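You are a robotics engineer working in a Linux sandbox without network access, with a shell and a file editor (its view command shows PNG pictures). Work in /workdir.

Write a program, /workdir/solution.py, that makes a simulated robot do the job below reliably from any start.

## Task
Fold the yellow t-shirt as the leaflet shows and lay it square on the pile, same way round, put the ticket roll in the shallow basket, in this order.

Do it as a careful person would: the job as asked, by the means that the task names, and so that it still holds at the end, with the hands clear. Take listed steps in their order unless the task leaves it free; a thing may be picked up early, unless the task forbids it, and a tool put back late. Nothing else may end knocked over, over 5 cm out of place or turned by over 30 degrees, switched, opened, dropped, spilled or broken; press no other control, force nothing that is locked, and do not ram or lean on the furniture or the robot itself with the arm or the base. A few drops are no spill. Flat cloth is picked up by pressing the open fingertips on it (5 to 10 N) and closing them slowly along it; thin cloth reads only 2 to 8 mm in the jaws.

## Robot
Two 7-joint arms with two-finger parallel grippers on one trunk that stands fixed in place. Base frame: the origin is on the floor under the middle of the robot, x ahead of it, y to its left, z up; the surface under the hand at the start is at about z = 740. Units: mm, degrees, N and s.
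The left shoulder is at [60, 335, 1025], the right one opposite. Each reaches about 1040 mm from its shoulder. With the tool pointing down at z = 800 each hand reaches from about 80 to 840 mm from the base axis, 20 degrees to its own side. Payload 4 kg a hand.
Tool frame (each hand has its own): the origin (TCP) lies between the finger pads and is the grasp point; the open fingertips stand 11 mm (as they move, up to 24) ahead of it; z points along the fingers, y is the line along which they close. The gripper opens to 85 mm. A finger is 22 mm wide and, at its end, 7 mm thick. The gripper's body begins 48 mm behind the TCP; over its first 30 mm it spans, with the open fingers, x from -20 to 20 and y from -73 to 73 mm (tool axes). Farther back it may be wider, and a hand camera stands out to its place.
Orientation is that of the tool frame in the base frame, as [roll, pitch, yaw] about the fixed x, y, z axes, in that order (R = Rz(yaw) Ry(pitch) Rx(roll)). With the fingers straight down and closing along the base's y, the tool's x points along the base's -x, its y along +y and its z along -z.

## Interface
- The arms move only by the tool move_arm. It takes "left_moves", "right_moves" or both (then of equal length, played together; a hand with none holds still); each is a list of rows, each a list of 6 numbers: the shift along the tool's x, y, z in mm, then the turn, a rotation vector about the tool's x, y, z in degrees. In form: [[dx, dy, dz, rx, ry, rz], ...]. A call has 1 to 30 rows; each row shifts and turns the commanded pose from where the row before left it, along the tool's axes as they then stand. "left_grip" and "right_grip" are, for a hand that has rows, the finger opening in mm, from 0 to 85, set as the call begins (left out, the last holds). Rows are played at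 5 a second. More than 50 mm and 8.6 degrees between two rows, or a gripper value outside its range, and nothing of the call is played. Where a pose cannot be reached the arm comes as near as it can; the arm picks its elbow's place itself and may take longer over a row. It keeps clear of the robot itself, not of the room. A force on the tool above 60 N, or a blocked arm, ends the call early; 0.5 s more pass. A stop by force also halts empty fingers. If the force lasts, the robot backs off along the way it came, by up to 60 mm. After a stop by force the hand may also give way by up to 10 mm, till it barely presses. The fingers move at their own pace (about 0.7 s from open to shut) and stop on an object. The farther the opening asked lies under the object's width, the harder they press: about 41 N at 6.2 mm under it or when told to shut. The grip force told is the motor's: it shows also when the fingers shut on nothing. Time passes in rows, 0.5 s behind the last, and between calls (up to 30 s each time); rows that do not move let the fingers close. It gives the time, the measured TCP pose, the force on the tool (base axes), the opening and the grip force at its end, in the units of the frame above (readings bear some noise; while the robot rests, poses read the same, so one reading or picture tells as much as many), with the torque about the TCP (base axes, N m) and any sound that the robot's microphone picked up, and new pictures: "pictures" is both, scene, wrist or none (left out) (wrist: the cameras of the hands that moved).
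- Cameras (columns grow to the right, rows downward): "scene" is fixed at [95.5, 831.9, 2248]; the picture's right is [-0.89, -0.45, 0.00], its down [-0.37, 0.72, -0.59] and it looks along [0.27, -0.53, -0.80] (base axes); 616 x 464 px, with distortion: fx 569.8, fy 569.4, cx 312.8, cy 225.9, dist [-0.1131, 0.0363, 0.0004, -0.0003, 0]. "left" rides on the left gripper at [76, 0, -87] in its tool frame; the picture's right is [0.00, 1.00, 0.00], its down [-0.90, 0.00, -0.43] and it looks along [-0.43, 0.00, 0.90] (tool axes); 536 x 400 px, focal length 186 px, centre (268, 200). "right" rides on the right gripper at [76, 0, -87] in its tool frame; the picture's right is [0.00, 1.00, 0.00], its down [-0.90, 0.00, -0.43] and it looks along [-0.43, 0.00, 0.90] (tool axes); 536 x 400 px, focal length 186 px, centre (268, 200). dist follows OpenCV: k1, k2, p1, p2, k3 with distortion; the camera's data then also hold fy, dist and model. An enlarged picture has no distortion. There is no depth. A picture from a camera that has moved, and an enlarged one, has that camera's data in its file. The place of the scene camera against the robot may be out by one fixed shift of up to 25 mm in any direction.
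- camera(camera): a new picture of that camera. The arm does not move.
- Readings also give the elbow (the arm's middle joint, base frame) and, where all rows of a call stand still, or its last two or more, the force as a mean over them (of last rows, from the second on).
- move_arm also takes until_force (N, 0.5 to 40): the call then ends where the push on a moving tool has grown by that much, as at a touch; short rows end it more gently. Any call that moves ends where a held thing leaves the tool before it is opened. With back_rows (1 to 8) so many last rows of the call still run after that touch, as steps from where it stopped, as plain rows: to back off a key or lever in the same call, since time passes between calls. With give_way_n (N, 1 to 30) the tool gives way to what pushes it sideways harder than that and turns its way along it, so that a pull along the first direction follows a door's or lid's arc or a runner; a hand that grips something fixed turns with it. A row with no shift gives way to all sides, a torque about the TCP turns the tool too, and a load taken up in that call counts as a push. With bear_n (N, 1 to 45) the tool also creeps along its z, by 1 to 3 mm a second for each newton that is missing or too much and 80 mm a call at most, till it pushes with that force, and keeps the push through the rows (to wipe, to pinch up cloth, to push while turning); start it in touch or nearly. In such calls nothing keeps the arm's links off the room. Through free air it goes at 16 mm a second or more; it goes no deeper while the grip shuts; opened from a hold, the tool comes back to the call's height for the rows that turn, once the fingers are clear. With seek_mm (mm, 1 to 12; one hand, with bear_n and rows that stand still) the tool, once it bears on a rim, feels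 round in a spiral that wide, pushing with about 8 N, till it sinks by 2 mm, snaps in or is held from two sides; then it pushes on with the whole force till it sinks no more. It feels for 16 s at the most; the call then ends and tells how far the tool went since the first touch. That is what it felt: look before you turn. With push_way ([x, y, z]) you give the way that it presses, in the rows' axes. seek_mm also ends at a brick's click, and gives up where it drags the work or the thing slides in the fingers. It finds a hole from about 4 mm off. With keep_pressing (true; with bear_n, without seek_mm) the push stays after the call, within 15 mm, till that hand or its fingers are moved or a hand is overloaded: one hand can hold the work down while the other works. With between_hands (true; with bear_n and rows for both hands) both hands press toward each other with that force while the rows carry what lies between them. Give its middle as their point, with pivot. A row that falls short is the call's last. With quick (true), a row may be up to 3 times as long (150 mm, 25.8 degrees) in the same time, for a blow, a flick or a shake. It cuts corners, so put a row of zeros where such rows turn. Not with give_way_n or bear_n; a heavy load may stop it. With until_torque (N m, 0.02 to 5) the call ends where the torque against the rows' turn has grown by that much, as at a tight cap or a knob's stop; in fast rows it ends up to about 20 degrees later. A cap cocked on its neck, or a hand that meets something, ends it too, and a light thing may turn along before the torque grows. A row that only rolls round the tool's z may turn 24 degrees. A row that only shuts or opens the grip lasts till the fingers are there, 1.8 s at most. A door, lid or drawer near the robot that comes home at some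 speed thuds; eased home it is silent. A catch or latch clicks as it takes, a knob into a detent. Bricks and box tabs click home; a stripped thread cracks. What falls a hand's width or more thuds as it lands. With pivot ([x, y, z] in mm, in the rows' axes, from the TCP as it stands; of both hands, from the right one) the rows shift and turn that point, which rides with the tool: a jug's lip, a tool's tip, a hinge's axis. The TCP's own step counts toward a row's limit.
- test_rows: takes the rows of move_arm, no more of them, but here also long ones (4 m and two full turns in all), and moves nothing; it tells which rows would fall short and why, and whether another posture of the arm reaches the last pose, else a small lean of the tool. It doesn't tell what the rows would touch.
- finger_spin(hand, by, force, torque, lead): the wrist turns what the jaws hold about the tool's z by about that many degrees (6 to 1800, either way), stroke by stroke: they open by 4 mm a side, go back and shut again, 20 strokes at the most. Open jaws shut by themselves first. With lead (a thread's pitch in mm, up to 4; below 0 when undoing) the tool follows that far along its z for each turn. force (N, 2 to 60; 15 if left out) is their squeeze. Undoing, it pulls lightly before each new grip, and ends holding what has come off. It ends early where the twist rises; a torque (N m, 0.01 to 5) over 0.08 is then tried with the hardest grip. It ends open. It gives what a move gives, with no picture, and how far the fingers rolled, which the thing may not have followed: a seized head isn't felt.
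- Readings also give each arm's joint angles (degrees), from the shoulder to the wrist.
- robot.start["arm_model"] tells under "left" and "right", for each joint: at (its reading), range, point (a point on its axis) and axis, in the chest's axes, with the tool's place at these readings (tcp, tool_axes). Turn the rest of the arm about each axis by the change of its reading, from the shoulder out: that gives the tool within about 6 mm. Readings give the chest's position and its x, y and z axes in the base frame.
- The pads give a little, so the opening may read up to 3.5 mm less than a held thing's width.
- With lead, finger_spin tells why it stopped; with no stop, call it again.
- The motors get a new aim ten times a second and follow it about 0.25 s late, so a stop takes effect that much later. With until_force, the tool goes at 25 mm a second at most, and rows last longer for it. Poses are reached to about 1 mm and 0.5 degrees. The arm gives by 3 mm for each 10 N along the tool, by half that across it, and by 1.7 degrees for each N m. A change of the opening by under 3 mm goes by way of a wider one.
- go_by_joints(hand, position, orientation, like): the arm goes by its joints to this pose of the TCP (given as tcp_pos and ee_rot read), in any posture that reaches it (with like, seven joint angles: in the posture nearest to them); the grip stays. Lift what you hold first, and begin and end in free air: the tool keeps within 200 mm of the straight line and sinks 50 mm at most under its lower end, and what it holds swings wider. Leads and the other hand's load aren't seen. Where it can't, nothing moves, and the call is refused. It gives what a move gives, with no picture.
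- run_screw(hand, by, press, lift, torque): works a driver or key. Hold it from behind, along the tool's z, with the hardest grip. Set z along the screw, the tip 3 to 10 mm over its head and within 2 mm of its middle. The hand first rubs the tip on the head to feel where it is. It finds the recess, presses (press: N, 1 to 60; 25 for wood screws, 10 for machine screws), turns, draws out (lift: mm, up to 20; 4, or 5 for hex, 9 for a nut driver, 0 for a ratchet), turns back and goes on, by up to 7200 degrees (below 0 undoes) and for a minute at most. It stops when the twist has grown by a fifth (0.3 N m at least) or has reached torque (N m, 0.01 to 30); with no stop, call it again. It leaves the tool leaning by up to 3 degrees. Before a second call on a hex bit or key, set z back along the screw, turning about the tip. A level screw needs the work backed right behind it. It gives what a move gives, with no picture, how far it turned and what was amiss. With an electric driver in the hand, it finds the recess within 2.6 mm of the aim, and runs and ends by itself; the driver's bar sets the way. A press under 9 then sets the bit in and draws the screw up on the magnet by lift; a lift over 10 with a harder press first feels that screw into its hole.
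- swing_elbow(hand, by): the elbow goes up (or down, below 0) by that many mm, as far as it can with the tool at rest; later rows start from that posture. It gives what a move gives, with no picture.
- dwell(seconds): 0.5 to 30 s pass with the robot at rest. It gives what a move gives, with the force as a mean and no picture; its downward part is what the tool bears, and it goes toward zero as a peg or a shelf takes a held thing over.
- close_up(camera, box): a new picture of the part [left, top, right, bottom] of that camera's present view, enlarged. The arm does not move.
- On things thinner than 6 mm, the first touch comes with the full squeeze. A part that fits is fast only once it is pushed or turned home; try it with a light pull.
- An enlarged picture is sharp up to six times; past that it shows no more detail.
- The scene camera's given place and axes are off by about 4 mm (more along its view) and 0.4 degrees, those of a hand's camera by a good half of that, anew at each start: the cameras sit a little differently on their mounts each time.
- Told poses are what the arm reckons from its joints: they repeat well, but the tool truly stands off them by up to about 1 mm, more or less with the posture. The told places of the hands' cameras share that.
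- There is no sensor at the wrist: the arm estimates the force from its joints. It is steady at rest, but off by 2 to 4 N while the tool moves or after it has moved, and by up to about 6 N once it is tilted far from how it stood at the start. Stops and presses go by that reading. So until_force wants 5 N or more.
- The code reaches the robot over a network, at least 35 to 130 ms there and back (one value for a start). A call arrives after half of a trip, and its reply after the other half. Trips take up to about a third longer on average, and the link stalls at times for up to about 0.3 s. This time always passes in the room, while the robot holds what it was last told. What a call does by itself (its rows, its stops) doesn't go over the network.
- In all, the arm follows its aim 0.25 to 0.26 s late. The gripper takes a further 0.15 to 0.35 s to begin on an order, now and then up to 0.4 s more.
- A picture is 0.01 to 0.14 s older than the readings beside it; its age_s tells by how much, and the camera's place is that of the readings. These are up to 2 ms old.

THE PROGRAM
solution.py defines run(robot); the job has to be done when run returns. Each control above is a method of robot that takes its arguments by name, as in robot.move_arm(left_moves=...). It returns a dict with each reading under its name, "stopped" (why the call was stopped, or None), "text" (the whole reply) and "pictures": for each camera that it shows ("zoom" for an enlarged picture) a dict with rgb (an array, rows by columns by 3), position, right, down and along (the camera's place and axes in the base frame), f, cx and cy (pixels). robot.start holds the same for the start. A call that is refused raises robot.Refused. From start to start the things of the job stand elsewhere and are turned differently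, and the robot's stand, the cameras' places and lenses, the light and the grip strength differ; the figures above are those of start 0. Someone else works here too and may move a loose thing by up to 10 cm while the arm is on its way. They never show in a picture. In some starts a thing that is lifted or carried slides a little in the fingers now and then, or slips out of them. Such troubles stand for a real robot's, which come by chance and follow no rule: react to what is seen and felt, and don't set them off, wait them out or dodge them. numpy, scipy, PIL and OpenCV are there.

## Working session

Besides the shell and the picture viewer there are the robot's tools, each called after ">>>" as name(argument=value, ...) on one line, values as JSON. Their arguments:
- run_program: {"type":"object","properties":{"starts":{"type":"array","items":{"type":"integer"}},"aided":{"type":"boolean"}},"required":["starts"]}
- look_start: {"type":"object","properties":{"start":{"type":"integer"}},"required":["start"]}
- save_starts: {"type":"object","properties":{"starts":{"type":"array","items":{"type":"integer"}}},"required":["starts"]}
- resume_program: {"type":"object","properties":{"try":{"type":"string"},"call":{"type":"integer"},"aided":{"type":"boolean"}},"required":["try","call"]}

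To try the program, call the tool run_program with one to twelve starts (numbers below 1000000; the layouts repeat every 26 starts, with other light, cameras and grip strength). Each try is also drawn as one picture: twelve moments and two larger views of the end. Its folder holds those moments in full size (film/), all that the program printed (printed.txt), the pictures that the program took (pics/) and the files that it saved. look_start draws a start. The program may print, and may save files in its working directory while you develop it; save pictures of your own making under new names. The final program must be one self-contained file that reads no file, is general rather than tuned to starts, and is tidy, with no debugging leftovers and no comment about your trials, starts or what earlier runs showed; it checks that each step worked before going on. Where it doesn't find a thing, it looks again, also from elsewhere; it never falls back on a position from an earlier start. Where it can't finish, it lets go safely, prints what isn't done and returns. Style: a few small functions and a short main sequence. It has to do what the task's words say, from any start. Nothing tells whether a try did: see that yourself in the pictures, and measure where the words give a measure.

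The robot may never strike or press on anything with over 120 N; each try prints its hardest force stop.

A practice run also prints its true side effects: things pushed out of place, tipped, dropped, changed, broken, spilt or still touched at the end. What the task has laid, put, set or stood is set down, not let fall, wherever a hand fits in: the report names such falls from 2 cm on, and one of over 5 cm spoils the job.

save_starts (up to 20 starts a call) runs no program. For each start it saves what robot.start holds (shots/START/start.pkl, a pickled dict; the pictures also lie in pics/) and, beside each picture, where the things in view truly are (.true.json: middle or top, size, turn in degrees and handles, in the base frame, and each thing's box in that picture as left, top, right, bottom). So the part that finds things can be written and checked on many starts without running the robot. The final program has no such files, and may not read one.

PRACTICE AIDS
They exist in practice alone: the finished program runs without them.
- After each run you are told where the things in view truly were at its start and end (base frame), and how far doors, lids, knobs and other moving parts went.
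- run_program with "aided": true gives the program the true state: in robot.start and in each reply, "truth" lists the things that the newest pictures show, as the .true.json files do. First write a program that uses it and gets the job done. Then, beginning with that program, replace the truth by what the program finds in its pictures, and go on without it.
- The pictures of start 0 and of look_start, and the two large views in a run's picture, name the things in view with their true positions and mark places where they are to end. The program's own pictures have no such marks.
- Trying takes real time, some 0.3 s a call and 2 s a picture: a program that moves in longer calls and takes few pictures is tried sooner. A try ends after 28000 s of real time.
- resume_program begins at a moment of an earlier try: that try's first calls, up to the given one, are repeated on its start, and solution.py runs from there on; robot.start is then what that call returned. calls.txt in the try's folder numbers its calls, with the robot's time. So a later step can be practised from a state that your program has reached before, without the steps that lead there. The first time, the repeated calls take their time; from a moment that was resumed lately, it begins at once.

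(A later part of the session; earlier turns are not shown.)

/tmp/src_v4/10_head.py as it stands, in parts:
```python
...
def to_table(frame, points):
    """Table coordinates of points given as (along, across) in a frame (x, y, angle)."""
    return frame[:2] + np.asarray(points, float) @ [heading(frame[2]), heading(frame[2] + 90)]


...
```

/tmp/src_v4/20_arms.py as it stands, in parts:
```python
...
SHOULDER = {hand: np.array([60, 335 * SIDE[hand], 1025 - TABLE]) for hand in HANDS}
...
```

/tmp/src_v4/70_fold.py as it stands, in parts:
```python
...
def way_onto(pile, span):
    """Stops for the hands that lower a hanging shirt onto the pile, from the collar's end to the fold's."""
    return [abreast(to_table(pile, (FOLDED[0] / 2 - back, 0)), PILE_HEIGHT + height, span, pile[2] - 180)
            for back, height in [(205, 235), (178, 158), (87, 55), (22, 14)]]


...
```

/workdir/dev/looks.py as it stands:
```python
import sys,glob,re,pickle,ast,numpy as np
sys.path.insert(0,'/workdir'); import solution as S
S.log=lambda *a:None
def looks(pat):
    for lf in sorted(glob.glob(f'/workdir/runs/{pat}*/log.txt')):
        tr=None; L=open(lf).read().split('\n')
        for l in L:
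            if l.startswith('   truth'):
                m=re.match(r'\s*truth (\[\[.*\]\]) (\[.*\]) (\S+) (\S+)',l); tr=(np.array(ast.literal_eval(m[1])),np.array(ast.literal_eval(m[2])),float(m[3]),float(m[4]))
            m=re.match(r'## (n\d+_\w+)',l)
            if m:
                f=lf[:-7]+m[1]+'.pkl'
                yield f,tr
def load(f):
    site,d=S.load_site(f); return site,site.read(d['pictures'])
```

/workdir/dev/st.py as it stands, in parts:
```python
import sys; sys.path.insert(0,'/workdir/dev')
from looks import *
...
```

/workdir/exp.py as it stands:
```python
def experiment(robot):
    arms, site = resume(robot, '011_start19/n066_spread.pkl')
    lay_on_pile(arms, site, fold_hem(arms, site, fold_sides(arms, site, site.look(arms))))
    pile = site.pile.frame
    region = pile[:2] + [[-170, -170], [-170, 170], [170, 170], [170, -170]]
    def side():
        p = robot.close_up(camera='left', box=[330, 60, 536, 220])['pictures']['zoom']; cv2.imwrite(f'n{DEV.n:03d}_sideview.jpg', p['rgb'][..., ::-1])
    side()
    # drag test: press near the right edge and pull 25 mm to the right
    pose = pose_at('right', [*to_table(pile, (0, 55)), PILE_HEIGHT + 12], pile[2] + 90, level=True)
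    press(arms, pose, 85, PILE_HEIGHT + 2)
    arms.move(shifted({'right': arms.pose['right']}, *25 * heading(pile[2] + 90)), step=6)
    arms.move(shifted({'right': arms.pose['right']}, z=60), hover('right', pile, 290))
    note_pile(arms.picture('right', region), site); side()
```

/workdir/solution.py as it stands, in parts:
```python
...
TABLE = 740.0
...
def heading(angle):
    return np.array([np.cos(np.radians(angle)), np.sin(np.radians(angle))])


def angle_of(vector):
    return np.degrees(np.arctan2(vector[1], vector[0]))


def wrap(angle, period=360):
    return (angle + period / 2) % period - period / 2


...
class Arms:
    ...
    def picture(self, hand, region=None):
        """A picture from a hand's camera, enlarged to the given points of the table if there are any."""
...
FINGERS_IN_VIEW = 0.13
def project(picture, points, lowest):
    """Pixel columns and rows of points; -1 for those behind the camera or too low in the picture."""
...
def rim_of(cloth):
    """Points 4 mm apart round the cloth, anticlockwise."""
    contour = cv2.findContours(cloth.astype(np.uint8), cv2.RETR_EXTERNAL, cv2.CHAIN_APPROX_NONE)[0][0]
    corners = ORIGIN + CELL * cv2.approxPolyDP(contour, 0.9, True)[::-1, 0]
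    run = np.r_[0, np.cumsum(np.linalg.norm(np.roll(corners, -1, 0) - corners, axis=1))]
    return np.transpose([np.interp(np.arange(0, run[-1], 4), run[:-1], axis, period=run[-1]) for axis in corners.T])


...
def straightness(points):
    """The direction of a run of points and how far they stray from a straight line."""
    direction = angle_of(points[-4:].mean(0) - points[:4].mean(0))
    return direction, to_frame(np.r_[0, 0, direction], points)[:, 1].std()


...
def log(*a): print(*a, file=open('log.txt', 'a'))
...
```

View /workdir/pics/m.png

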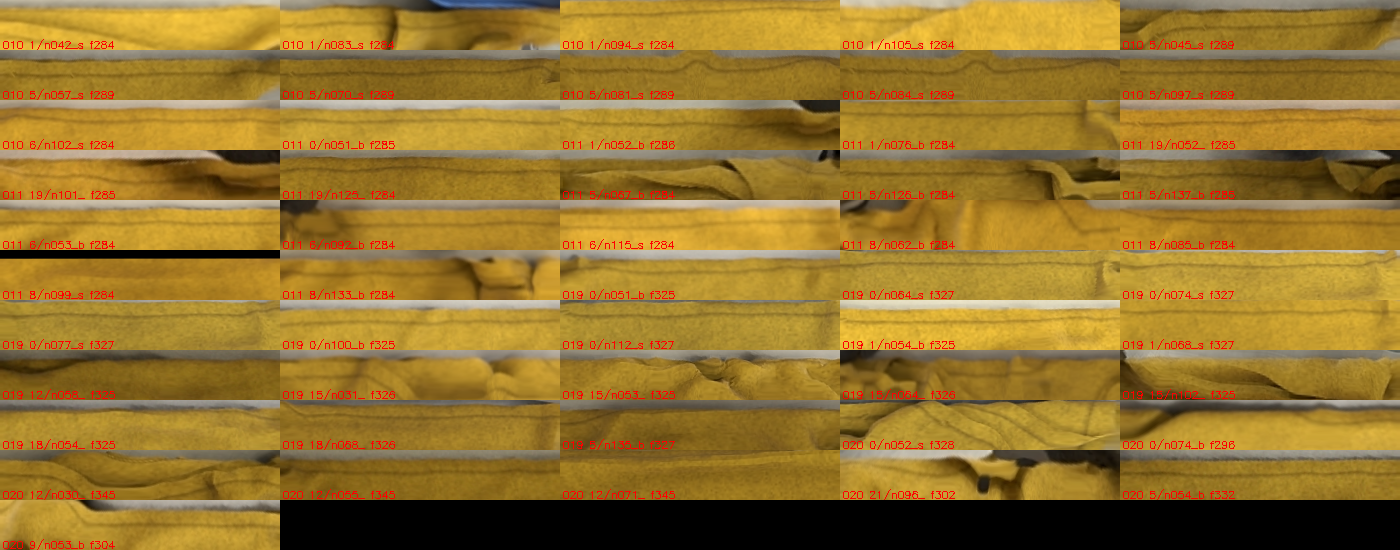

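```bash
cd /workdir && cat > dev/st2.py <<'E'
import sys; sys.path.insert(0,'/workdir/dev')
from looks import *
import cv2,os
from solution import *
from scipy.ndimage import uniform_filter1d as uf
os.chdir('/tmp'); out=[]
def stitching(picture, rim):
    inward = heading(angle_of((np.roll(rim, -3, 0) - np.roll(rim, 3, 0)).T) + 90).T
    points = rim + np.arange(4, 25)[:, None, None] * inward
    light = np.log(cv2.remap(picture["rgb"][..., :2].sum(2, dtype=np.float32), *project(picture, np.insert(points, 2, TABLE + 4, 2), FINGERS_IN_VIEW), 1) + 1)
    light = uf(light, 11, mode="wrap")
    return (np.minimum(light[:-10], light[10:]) - light[5:-5]).max(0), ((light[:-10]+ light[10:])/2 - light[5:-5]).max(0)
for run in sys.argv[1:]:
  for f,tr in looks(run):
    if tr is None or not('bare' in f or 'spread' in f): continue
    try: site,seen=load(f)
    except Exception as e: continue
    pics=pickle.load(open(f,'rb'))['pictures']; rim=S.rim_of(seen.cloth)
    st=np.max([stitching(p,rim) for p in pics],0)
    turn = wrap(angle_of((np.roll(rim, -8, 0) - rim).T) - angle_of((rim - np.roll(rim, 8, 0)).T))
    for first, last in permutations(np.flatnonzero((turn > 45) & (turn == maximum_filter1d(turn, 9, mode="wrap"))), 2):
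        count, path = (last - first) % len(rim), np.roll(rim, -first, 0)
        if 55 < count < 90 and len(rim) > count + 80:
            (down, along, up), strays = np.transpose([straightness(run) for run in (path[-20:-3], path[3:count - 2], path[count + 3:count + 20])])
            skews = wrap(along - down - 90), wrap(up - along - 90)
            L=np.linalg.norm(path[count] - path[0])
            amiss = strays.sum() + abs(L - 298) / 6 + (abs(sum(skews)) + max(np.abs(skews))) / 5
            H=tr[0][:2,:2]; e=min(np.linalg.norm(H[::k]-[path[0],path[count]],axis=1).max() for k in(1,-1))
            s=np.roll(st,-first,1)[:,3:count-2]
            if amiss<35: out.append((f.split('runs/')[1].replace('_start',' ')[:11],round(e),round(amiss),round(L),*np.round(1000*np.percentile(s,30,axis=1)).astype(int)))
pickle.dump(out,open('/tmp/st2.pkl','wb'))
for name,sel in (('true',lambda e:e<28),('near',lambda e:28<=e<110),('false',lambda e:e>=110)):
    o=sorted([x for x in out if sel(x[1])],key=lambda x:x[4]); print(name,len(o)); print(' | '.join(' '.join(map(str,x)) for x in (o[-22:] if name=='false' else o[:24] if name=='true' else o[-24:])))
E
python3 dev/st2.py 010 011 019 020
```

```text
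true 42
019 18/n054 10 8 305 -27 2 | 019 15/n102 27 19 279 -19 8 | 011 0/n080_ 18 22 222 -1 11 | 011 8/n062_ 25 33 268 -1 12 | 011 0/n063_ 24 10 283 0 14 | 011 0/n084_ 18 22 222 2 12 | 011 0/n092_ 18 22 222 2 13 | 011 0/n096_ 18 22 222 3 11 | 011 0/n100_ 18 22 223 7 13 | 011 8/n099_ 13 8 280 12 23 | 020 12/n071 11 8 302 19 40 | 011 8/n133_ 9 34 204 23 36 | 019 15/n031 11 30 222 23 46 | 019 0/n051_ 9 12 287 49 82 | 011 5/n080_ 24 19 216 65 114 | 010 5/n081_ 16 5 297 74 129 | 010 6/n102_ 8 6 297 80 118 | 010 5/n084_ 17 5 298 81 130 | 011 6/n115_ 6 13 273 85 105 | 010 1/n094_ 11 6 311 87 134 | 019 18/n068 15 19 269 108 118 | 019 0/n112_ 12 7 290 110 131 | 011 8/n085_ 15 7 297 111 140 | 020 12/n055 11 10 284 113 143
near 49
019 5/n121_ 105 26 268 26 54 | 019 12/n138 43 15 260 29 81 | 019 12/n045 100 23 249 30 78 | 020 12/n030 33 31 234 32 55 | 020 5/n043_ 109 34 243 33 107 | 019 12/n135 41 15 261 39 62 | 020 5/n087_ 75 27 282 41 83 | 011 5/n137_ 44 27 276 57 94 | 019 5/n043_ 35 34 219 63 95 | 019 12/n082 44 23 221 69 109 | 020 9/n090_ 44 20 237 76 96 | 019 15/n126 51 30 217 77 107 | 019 15/n129 56 27 223 82 103 | 010 1/n083_ 31 30 270 83 93 | 019 12/n085 45 22 222 89 129 | 019 5/n066_ 59 34 223 90 134 | 019 5/n066_ 72 31 243 90 134 | 020 21/n050 60 16 260 94 138 | 011 1/n052_ 34 21 284 103 138 | 010 6/n078_ 37 18 253 113 118 | 011 19/n113 84 27 262 124 133 | 011 5/n126_ 30 26 244 124 187 | 011 1/n052_ 35 28 240 125 145 | 011 6/n092_ 51 28 231 133 136
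false 231
019 15/n079 265 33 269 18 46 | 020 9/n102_ 313 30 307 18 27 | 010 6/n032_ 153 32 247 19 22 | 011 0/n063_ 335 29 311 19 25 | 019 15/n079 249 27 251 19 44 | 010 0/n029_ 245 34 289 20 36 | 019 15/n076 247 26 248 20 45 | 019 5/n135_ 286 28 314 22 34 | 020 0/n085_ 328 25 306 22 30 | 019 0/n137_ 136 35 243 23 58 | 020 21/n085 228 22 266 24 27 | 010 6/n032_ 230 35 291 27 37 | 011 6/n092_ 293 19 290 28 61 | 020 12/n071 403 31 309 37 52 | 011 19/n066 450 33 317 41 57 | 011 5/n067_ 260 34 258 41 52 | 011 5/n067_ 304 17 302 43 58 | 019 12/n097 116 33 248 51 84 | 019 0/n089_ 144 34 267 54 92 | 019 5/n135_ 258 30 225 62 82 | 019 1/n031_ 126 34 287 71 83 | 011 8/n073_ 121 26 282 122 134
```

```bash
cd /workdir && cat dev/mockhooks.py; ./lg 020_start12 105 118 170; python3 - <<'E'
import pickle,cv2,numpy as np,sys
sys.path.insert(0,'/workdir'); import solution
ims=[]
for f in ('n105_box','n117_pile'):
    d=pickle.load(open(f'runs/020_start12/{f}.pkl','rb')); p=d['pictures'][0]['rgb'][...,::-1]; ims.append(cv2.resize(p,(int(p.shape[1]*400/p.shape[0]),400)))
cv2.imwrite('pics/m.png',np.hstack(ims))
E
```

```text
def h_trail(arms,site,hand):
    e=arms.pose[hand][:2]; d=S.unit(site.centre-e); m.shirt=[S.to_table(np.r_[e,S.angle_of(d)],[(-10,0),(100,70),(250,80),(400,0),(250,-60),(80,-50)])]
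def h_lay(arms,site,*a,**k):
    mid,span,f=S.line_of(arms); m.stage+=1; m.taut=420
    if m.stage==1: m.shirt=[S.to_table(np.r_[mid,f],[(-20,160),(-20,-160),(200,-120),(290,40),(200,80)])]
    else: m.shirt=[S.to_table(np.r_[mid,f],[(-20,160),(-20,-160),(50,-150),(320,-150),(320,150),(50,150)])]
def h_hem(arms,site,*a,**k): m.frame=site.spread+[-5,3,1]; m.shirt=[S.to_table(m.frame,S.OUTLINE)]
after('trail',h_trail); after('lay_lowest_far',h_lay); after('lay_by_hem',h_hem)

def h_side(arms,site,seen,frame,side,d):
    m.frame=frame; m.shirt=[S.to_table(frame,np.minimum(S.OUTLINE,[999,90]))] if side==1 else [rect(np.r_[S.to_table(frame,(212,0)),frame[2]],424,180)]
def h_fold(arms,crease,flights,parts):
    if len(parts)==2: m.shirt=[rect(np.r_[S.to_table(crease,(-105,0)),crease[2]],218,180)]
def h_pile(*a): m.shirt=[]; m.extra=[(np.r_[S.to_table(np.array(m.L[1],float),(-18,0)),m.L[1][2]],62)]
def h_roll(arms,hand,*a): m.roll=a[-1][hand][:2]
after('fold_side',h_side); after('swing',h_fold); after('lay_on_pile',h_pile); after('move_roll',h_roll)
S.collar_beyond=lambda *a:214
if 'resume(' in open('/workdir/exp.py').read() and hasattr(S,'experiment'): m.shirt=[S.to_table(np.array([290,11,15.4]),S.OUTLINE)]
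106 [2576|217.6] locate>stand r[506 -639 1056][0 0 0] F[0 -1 3] w84.8 
108 [2580|220.1] stand_aside>stand l[434 292 1116][0 0 0] F[-2 0 2] w84.8 
109 [2588|223.7] pinch>press r[615 -196 786][-85 0 0] F[0 -2 0] w36.0 
110 [2604|224.7] pinch>press r[615 -197 767][-85 0 0] F[-1 -3 8] w36.4 
 truth [[442,-156,771],[445,-294,775],[471,-271,750],[458,-137,758]] [415,-222,742] 0.28 803.0
111 [2632|226.5] pinch>grip r[616 -196 769][-84 0 0] F[-2 -2 9] w4.0 
 truth [[453,-155,769],[458,-294,775],[483,-269,750],[469,-137,758]] [426,-222,742] 0.27 805.0
112 [2749|233.7] lay_on_pile>carry r[596 -631 925][-72 15 -1] F[0 -2 0] w4.0 GUARD 1
 truth [[604,-659,783],[612,-684,783],[702,-678,747],[630,-521,768]] [653,-630,786] 0.18 920.0
113 [2784|235.6] lay_on_pile>carry r[482 -669 823][-72 15 -1] F[-1 -2 2] w4.0 
 truth [[604,-659,783],[601,-692,783],[714,-692,768],[611,-520,760]] [641,-631,787] 0.28 841.0
114 [2808|237.1] release>grip r[482 -668 827][-72 15 -1] F[0 -2 0] w36.0 
 truth [[604,-659,783],[601,-692,783],[714,-691,768],[609,-521,759]] [641,-630,787] 0.28 839.0
115 [2813|238.3] lay_on_pile>release r[451 -670 927][-72 15 -1] F[-1 -1 3] w36.0 
116 [2816|241.1] lies_on_pile>stand l[435 -19 1113][0 0 0] F[1 0 0] w84.8 r[508 -640 1056][0 0 -1] F[0 -2 2] w85.2 
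## n117_pile area 40084.0 {'pile': (([572.7,-638.7,198. ]),([219.4,179.8])),'overhang': 18,'printed': (188,None),'at': ([2.9,14.3]),'ext': ([-128.5,-108.2,87.3,105.4,-104
118 [2821|244.2] stand_aside>stand l[434 291 1116][0 0 0] F[-1 1 0] w84.8 
```

View /workdir/pics/m.png

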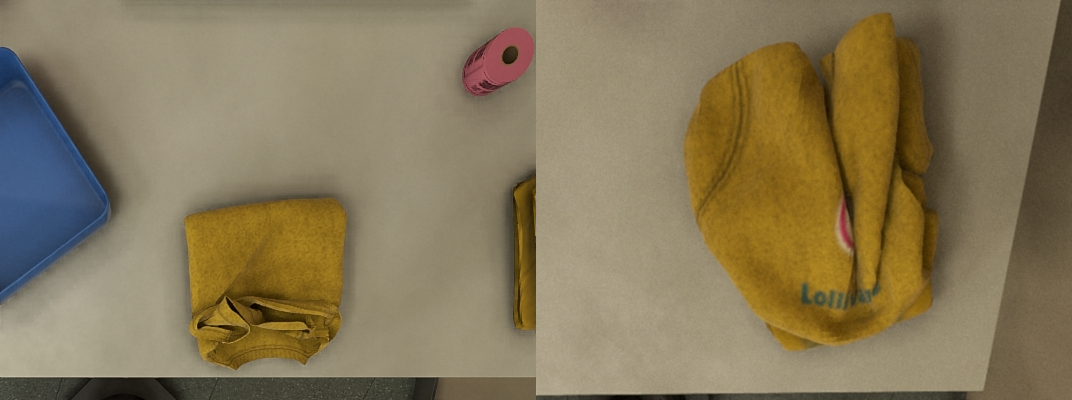

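```bash
cd /workdir && python3 - <<'E'
import json,glob,numpy as np,pickle,sys
sys.path.insert(0,'.'); import solution as S
for i in range(26):
    T={}
    for f in glob.glob(f'shots/{i}/pics/*true.json'):
        for t in json.load(open(f))['things']:
            if t['name']=='folded yellow t-shirt' and t['centre'][2]<760 and t['name'] in T: continue
            T[t['name']]=t
    g=lambda n:(np.round(T[n]['centre'][:2]).astype(int).tolist(),round(T[n]['yaw'])) if n in T else None
    p=g('folded yellow t-shirt'); r=''
    if p:
        w=S.way_onto(np.r_[p[0],p[1]+270.],142); r=[round(np.linalg.norm(s['left']-S.SHOULDER['left'])) for s in w]
    print(i,p,g('shallow basket'),g('ticket roll') and g('ticket roll')[0],g('leaflet'),r)
st=pickle.load(open('shots/12/start.pkl','rb')); print([j['range'] for j in st['arm_model']['left']['joints']] if 'joints' in st['arm_model']['left'] else st['arm_model']['left'].keys())
E
cat dev/kin.py | head -70
```

```text
0 ([451, -505], -74) ([460, 148], -102) [785, -459] None [878, 875, 873, 877]
1 ([489, -315], -82) ([486, 384], -90) [735, -332] None [764, 754, 730, 716]
2 None ([452, 228], -64) [636, -509] None 
3 None ([510, 346], -100) [749, -233] None 
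4 None ([556, 362], -83) [775, -379] None 
5 None ([523, 93], -121) [743, -547] None 
6 ([582, -335], -87) ([629, 359], -117) [780, -265] None [854, 840, 801, 776]
7 None ([495, 340], -86) [773, -465] None 
8 ([481, -388], -55) ([540, 227], -89) [705, -381] None [763, 767, 791, 812]
9 ([458, -502], -102) ([459, 107], -97) [563, -680] ([845, -208], -100) [936, 921, 877, 849]
10 None ([466, 331], -74) [761, -383] ([791, 14], -74) 
11 ([485, -316], -81) ([493, 369], -81) [757, -353] ([785, 30], -91) [760, 751, 728, 716]
12 None ([627, 152], -55) [779, -462] None 
13 ([423, -372], -88) ([457, 367], -77) [771, -386] None [780, 770, 745, 732]
14 None ([530, 267], -115) [677, -499] None 
15 None ([399, 735], -106) [719, -46] ([738, 383], -95) 
16 ([522, -497], -91) ([508, 267], -114) [774, -386] None [945, 933, 899, 878]
17 None ([464, 391], -108) [617, -170] None 
18 ([435, -590], -86) ([488, 194], -112) [756, -443] None [967, 959, 942, 934]
19 ([464, -292], -113) ([481, 459], -99) [748, -164] None [793, 773, 714, 673]
20 None ([510, 339], -104) [735, -346] None 
21 None ([454, 466], -62) [634, -263] ([768, 114], -88) 
22 ([468, -410], -85) ([529, 324], -62) [662, -434] ([798, 50], -90) [831, 821, 798, 785]
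23 None ([533, 289], -98) [717, -504] None 
24 ([442, -346], -89) ([466, 398], -78) [694, -410] None [772, 761, 732, 716]
25 None ([566, 310], -119) [746, -325] None 
dict_keys(['at', 'range', 'point', 'axis', 'slides', 'tcp', 'tool_axes'])
import numpy as np,pickle,cv2
from scipy.spatial.transform import Rotation as Rot
def rv(v): return cv2.Rodrigues(np.asarray(v,float))[0]
class Arm:
    def __init__(s,start,h):
        m=start['arm_model'][h]; s.at=np.radians(m['at']); s.q=s.at.copy(); s.lim=np.radians(m['range'])
        c=np.array(start['chest position']); s.P=np.array(m['point'])+c; s.A=np.array(m['axis']); s.A/=np.linalg.norm(s.A,axis=1)[:,None]
        s.tcp=np.array(m['tcp'])+c; s.R=Rot.from_matrix(np.array(m['tool_axes']).T).as_matrix()
    def fk(s,q):
        R=np.eye(3);t=np.zeros(3);P=np.zeros((7,3));A=P.copy()
        for i in range(7):
            P[i]=R@s.P[i]+t;A[i]=R@s.A[i]; R=R@rv(s.A[i]*(q[i]-s.at[i])); t=P[i]-R@s.P[i]
        return R@s.tcp+t,R@s.R,P,A
    def ik(s,p,R,q,it=25,null=.5):
        q=q.copy()
        for k in range(it):
            p0,R0,P,A=s.fk(q); e=np.r_[(p-p0)/300,cv2.Rodrigues(R@R0.T)[0].ravel()]
            if k>4 and np.abs(e).max()<3e-4: break
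            J=np.vstack([np.cross(A,p0-P).T/300,A.T]); w=np.ones(7)
            m=np.radians(25); g=np.clip(s.lim[:,0]+m-q,0,None)-np.clip(q-s.lim[:,1]+m,0,None)
            g[2]-=.3*q[2]
            for _ in range(2):
                Jw=J*w; Ji=Jw.T@np.linalg.inv(Jw@Jw.T+1e-4*np.eye(6)); dq=Ji@e
                if k<3: dq+=w*(np.eye(7)-Ji@Jw)@g*null*.3
                bad=((q+dq<s.lim[:,0])|(q+dq>s.lim[:,1]))&((q-s.lim[:,0]<1e-3)|(s.lim[:,1]-q<1e-3))
                if not bad.any(): break
                w[bad]=0
            dq*=min(1,.3/max(np.abs(dq).max(),1e-9)); q=np.clip(q+dq,*s.lim.T)
        p0,R0,P,A=s.fk(q)
        return q,np.linalg.norm(p-p0),np.degrees(np.linalg.norm(cv2.Rodrigues(R@R0.T)[0]))
class Refused(Exception): pass
class Dry:
    Refused=Refused
    def __init__(s,i,q=None):
        st=pickle.load(open(f'/workdir/shots/{i%26}/start.pkl','rb')); s.arm={h:Arm(st,h) for h in('left','right')}; s.t=0; s.w=dict(left=85,right=85)
        if q:
            for h in q: s.arm[h].q=np.radians(q[h])
        s.start=st; s.start={**st,**s.read()}
    def read(s,text=''):
        d=dict(clock=round(s.t,1),stopped=None,text=text,pictures={**s.start['pictures'],'zoom':s.start['pictures']['left']})
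        for h,a in s.arm.items():
            p,R,P,_=a.fk(a.q); d[h+'_tcp_pos']=list(p); d[h+'_ee_rot']=list(Rot.from_matrix(R).as_euler('xyz',degrees=True)); d[h+'_ft_force']=np.degrees(a.q).round().astype(int).tolist(); d[h+'_grip_width']=s.w[h]; d[h+'_joint angles']=list(np.degrees(a.q))
        return d
    def move_arm(s,**k):
        hs=[h for h in s.arm if h+'_moves' in k]; cur={h:s.arm[h].fk(s.arm[h].q)[:2] for h in hs}; text=''
        for h in hs: s.w[h]=max(4,k.get(h+'_grip',s.w[h])); s.w[h]=50 if s.w[h]==44 else s.w[h]
        for i in range(len(k[hs[0]+'_moves'])):
            s.t+=.2
            for h in hs:
                r=np.array(k[h+'_moves'][i],float);p,R=cur[h];cur[h]=p,R=p+R@r[:3],R@rv(np.radians(r[3:])); a=s.arm[h]
                a.q,e,er=a.ik(p,R,a.q)
                if e>3 or er>2: text+=f'{h} out of reach row {i} {e:.0f} {er:.0f} {np.degrees(a.q).astype(int)}\n'
            if text: break
        s.t+=.7
        return s.read(text)
    def go_by_joints(s,hand,position,orientation,like=None):
        a=s.arm[hand]; a.q,e,er=a.ik(np.array(position),Rot.from_euler('xyz',orientation,degrees=True).as_matrix(),a.q if like is None else np.radians(like),100); s.t+=3
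        return s.read(f'{hand} out of reach joints' if e>3 or er>2 else '')
    def camera(s,**k): return s.read()
    close_up=dwell=camera
```

```bash
cd /workdir && ./lg 020_start12 89 103 170; python3 - <<'E'
import pickle,cv2,numpy as np,sys,glob
sys.path.insert(0,'/workdir'); import solution as S
ims=[]
fs=sorted(glob.glob('runs/020_start12/n*_box.pkl'))+sorted(glob.glob('runs/019_start1/n*_box.pkl'))+sorted(glob.glob('runs/019_start18/n*_box.pkl'))
for f in fs:
    d=pickle.load(open(f,'rb')); c=d['k']['box'].frame; p=d['pictures'][1]
    a,b=np.meshgrid(225-np.arange(450.),120-np.arange(240.),indexing='ij'); P=S.to_table(c,np.dstack([a,b])); P=np.dstack([P,np.full(a.shape,750)])
    ims.append(cv2.remap(np.ascontiguousarray(p['rgb'][...,::-1]),*S.project(p,P,9),1))
cv2.imwrite('pics/m.png',np.hstack(ims))
E
```

```text
89 [2368|193.1] look>stand l[460 -19 1148][0 12 1] F[-1 1 2] w85.2 r[461 -358 1150][0 12 0] F[-2 -1 0] w84.8 
## n091_box area 79428.0 {'box': (([612.2,-210.3,-1. ]),([408. ,192.5])),'bulge': 11,'dent': 14}
92 [2384|197.8] pinch>press l[800 -121 786][-61 21 -36] F[0 0 1] w36.0 r[802 -292 788][74 7 25] F[1 -3 3] w36.4 
 truth [[809,-154,774],[807,-288,763],[464,-271,766],[466,-134,770]] [407,-214,742] 0.54 787.0
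93 [2395|198.8] pinch>press l[800 -122 769][-61 21 -37] F[-2 0 7] w36.0 r[802 -293 771][74 7 26] F[-1 -2 7] w36.8 
 truth [[812,-155,767],[798,-292,764],[464,-271,766],[466,-134,770]] [407,-214,742] 0.54 787.0
94 [2406|199.6] pinch>press l[800 -122 769][-61 21 -37] F[-2 0 8] w36.0 r[802 -293 770][74 7 26] F[-1 -2 10] w36.8 
 truth [[812,-155,767],[797,-292,764],[464,-271,766],[466,-134,770]] [407,-214,742] 0.54 787.0
95 [2430|201.2] pinch>grip l[800 -123 769][-61 21 -37] F[-3 -1 9] w2.0 r[802 -292 771][74 8 26] F[-2 -2 8] w2.8 
 truth [[824,-151,764],[801,-293,765],[478,-272,766],[477,-134,769]] [420,-215,742] 0.54 787.0
96 [2448|202.5] fold_hem>carry l[810 -124 794][-61 24 -30] F[0 -1 0] w2.0 r[811 -287 800][74 12 11] F[-4 -1 1] w2.8 
 truth [[830,-155,788],[810,-290,794],[489,-269,766],[487,-131,769]] [431,-213,742] 0.55 795.0
97 [2498|206.6] swing>carry l[549 -122 876][-61 27 -23] F[-2 0 0] w2.0 r[547 -283 877][74 27 17] F[2 -2 3] w2.8 
 truth [[567,-154,867],[548,-285,872],[489,-269,766],[486,-131,769]] [431,-213,742] 0.3 874.0
 truth [[567,-154,866],[548,-285,872],[489,-269,766],[486,-131,769]] [431,-213,742] 0.3 874.0
 truth [[567,-155,866],[548,-285,871],[489,-269,766],[486,-131,769]] [431,-213,742] 0.3 873.0
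## slid [9.2 -0.2] pull 21.80595776451196
100 [2534|209.4] swing>carry l[450 -123 788][-61 36 -20] F[-1 -1 1] w2.0 r[457 -283 794][74 12 17] F[0 -4 0] w2.8 
 truth [[462,-150,785],[457,-285,788],[470,-269,748],[458,-136,755]] [415,-222,742] 0.28 802.0
101 [2552|210.9] release>grip l[450 -123 794][-61 36 -20] F[-3 0 0] w36.0 r[457 -283 795][74 12 17] F[0 -3 0] w36.0 
 truth [[450,-157,783],[448,-295,776],[471,-271,750],[457,-137,758]] [415,-222,742] 0.28 803.0
102 [2566|212.1] fold_hem>release l[411 -113 886][-61 36 -20] F[-1 0 1] w36.0 r[429 -291 893][74 12 17] F[-2 -2 0] w36.0 
 truth [[442,-157,772],[445,-294,774],[471,-271,749],[457,-137,758]] [415,-222,742] 0.28 802.0
103 [2571|215.1] look>stand l[459 -18 1148][0 12 0] F[0 1 2] w84.8 r[461 -358 1150][0 12 -1] F[-1 -1 4] w84.8 
## n105_box area 41220.0 {'box': (([517.9,-203. ,5.5]),([207.6,197. ])),'bulge': 9,'dent': 12}
```

View /workdir/pics/m.png

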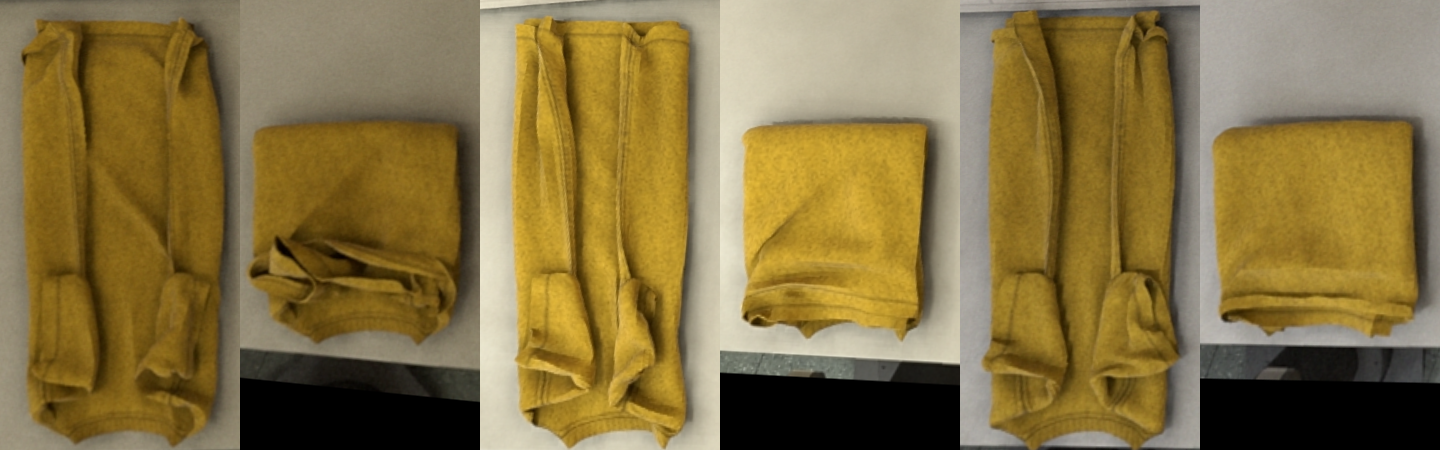

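```bash
cd /workdir && for r in 019_start1 019_start18 018_start19 017_start19 016_start19; do echo == $r; awk '/_box/{c++} c>=1' runs/$r/log.txt | grep -B1 -A1 'pinch>grip' | head -7 | grep -v '^--' | sed 's/  */ /g; s/\[ /[/g; s/, /,/g; s/\.0//g' | cut -c1-150; done; grep -n "far_points(strip" /tmp/src_v3/70_fold.py
```

```text
== 019_start1
92 [1705|178.6] fold_hem>pinch>press l[710 96 768][92 0 -9] F[0 1 8] w36.3 r[711 -45 767][-88 0 9] F[-2 -1 8] w37.4 
93 [1735|181] fold_hem>pinch>grip l[711 96 769][92 1 -9] F[-1 0 7] w5.5 r[711 -45 768][-88 0 9] F[-2 0 8] w6.3 
 truth [[711,90,764],[728,-7,766],[381,-17,758],[395,88,771]] [324,-2,742] 0.46 787
108 [1891|202.8] lay_on_pile>pinch>press l[507 104 771][-87 2 -30] F[1 1 6] w36.6 r[515 -42 771][-87 0 0] F[-1 0 7] w36.6 
109 [1916|204.4] lay_on_pile>pinch>grip l[507 103 772][-87 2 -30] F[-1 1 9] w5.5 r[516 -42 772][-87 0 0] F[0 2 6] w8.5 
 truth [[335,63,752],[344,-18,752],[391,-20,753],[387,85,755]] [334,-7,742] 0.23 784
== 019_start18
 truth [[712,-133,756],[704,-251,749],[379,-283,766],[368,-109,770]] [302,-201,742] 0.52 776
91 [1712|181.7] fold_hem>pinch>grip l[700 -108 768][-59 25 -42] F[-5 -3 6] w3.2 r[702 -268 770][61 23 42] F[-5 2 9] w1.5 
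 truth [[716,-130,759],[717,-252,747],[395,-285,765],[384,-109,769]] [317,-202,742] 0.51 776
 truth [[307,-153,753],[311,-261,755],[381,-285,757],[370,-106,753]] [314,-198,742] 0.26 781
106 [1893|205.3] lay_on_pile>pinch>grip l[497 -114 773][-89 1 -27] F[1 -3 6] w4.4 r[502 -268 772][-89 0 0] F[-2 0 5] w6 
 truth [[315,-151,752],[323,-266,755],[393,-285,757],[380,-106,753]] [322,-197,742] 0.25 782
== 018_start19
34 [275|183.4] fold_hem>pinch>press l[651 209 766][-72 3 -9] F[-2 0 6] w36.4 r[691 63 766][-87 -1 18] F[0 -1 6] w36.4 
35 [286|185] fold_hem>pinch>grip l[651 208 768][-72 3 -9] F[-2 -1 8] w3.7 r[691 63 768][-87 -1 18] F[-2 1 7] w2 
 truth [[676,169,765],[680,136,753],[384,-42,760],[342,135,759]] [299,7,742] 0.53 775
 truth [[286,45,750],[334,-9,747],[383,-47,750],[323,129,758]] [296,-1,742] 0.29 783
54 [495|208.2] lay_on_pile>pinch>grip l[444 152 771][113 3 -5] F[0 -1 7] w5.4 r[504 8 771][-67 -2 6] F[0 2 9] w5.4 
 truth [[295,49,750],[341,-8,747],[390,-47,751],[329,131,758]] [303,0,742] 0.28 783
== 017_start19
35 [221|181.8] fold_hem>pinch>press l[668 195 766][11 0 0] F[-2 0 5] w38.4 r[698 58 768][27 8 4] F[2 0 8] w38.4 
36 [232|183.3] fold_hem>pinch>grip l[668 193 768][11 1 -1] F[-1 -3 6] w3.7 r[697 60 769][27 8 4] F[0 2 7] w3.7 
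 truth [[684,170,754],[704,75,747],[383,-20,769],[339,136,761]] [294,15,742] 0.52 779
53 [428|204.2] lay_on_pile>pinch>press l[428 146 770][102 2 -9] F[-1 -1 4] w46.2 r[466 -5 770][-78 -2 9] F[0 0 5] w46.2 
54 [466|206.4] lay_on_pile>pinch>grip l[429 146 770][102 2 -9] F[-3 0 7] w7.1 r[467 -4 772][-78 -2 9] F[0 1 6] w7.1 
 truth [[346,85,787],[296,-8,745],[373,-22,750],[332,136,751]] [296,12,742] 0.24 805
== 016_start19
 truth [[683,144,747],[680,68,761],[368,39,789],[386,28,759]] [290,20,742] 0.44 789
36 [441|196.5] fold_hem>pinch>grip l[667 171 768][-7 6 -1] F[-1 -2 8] w3.7 r[670 57 770][33 30 20] F[-1 1 8] w5.1 
 truth [[685,157,748],[684,67,759],[374,38,788],[389,28,759]] [290,20,742] 0.43 789
87:    facing, points = strip.frame[2], far_points(strip, 14)
```

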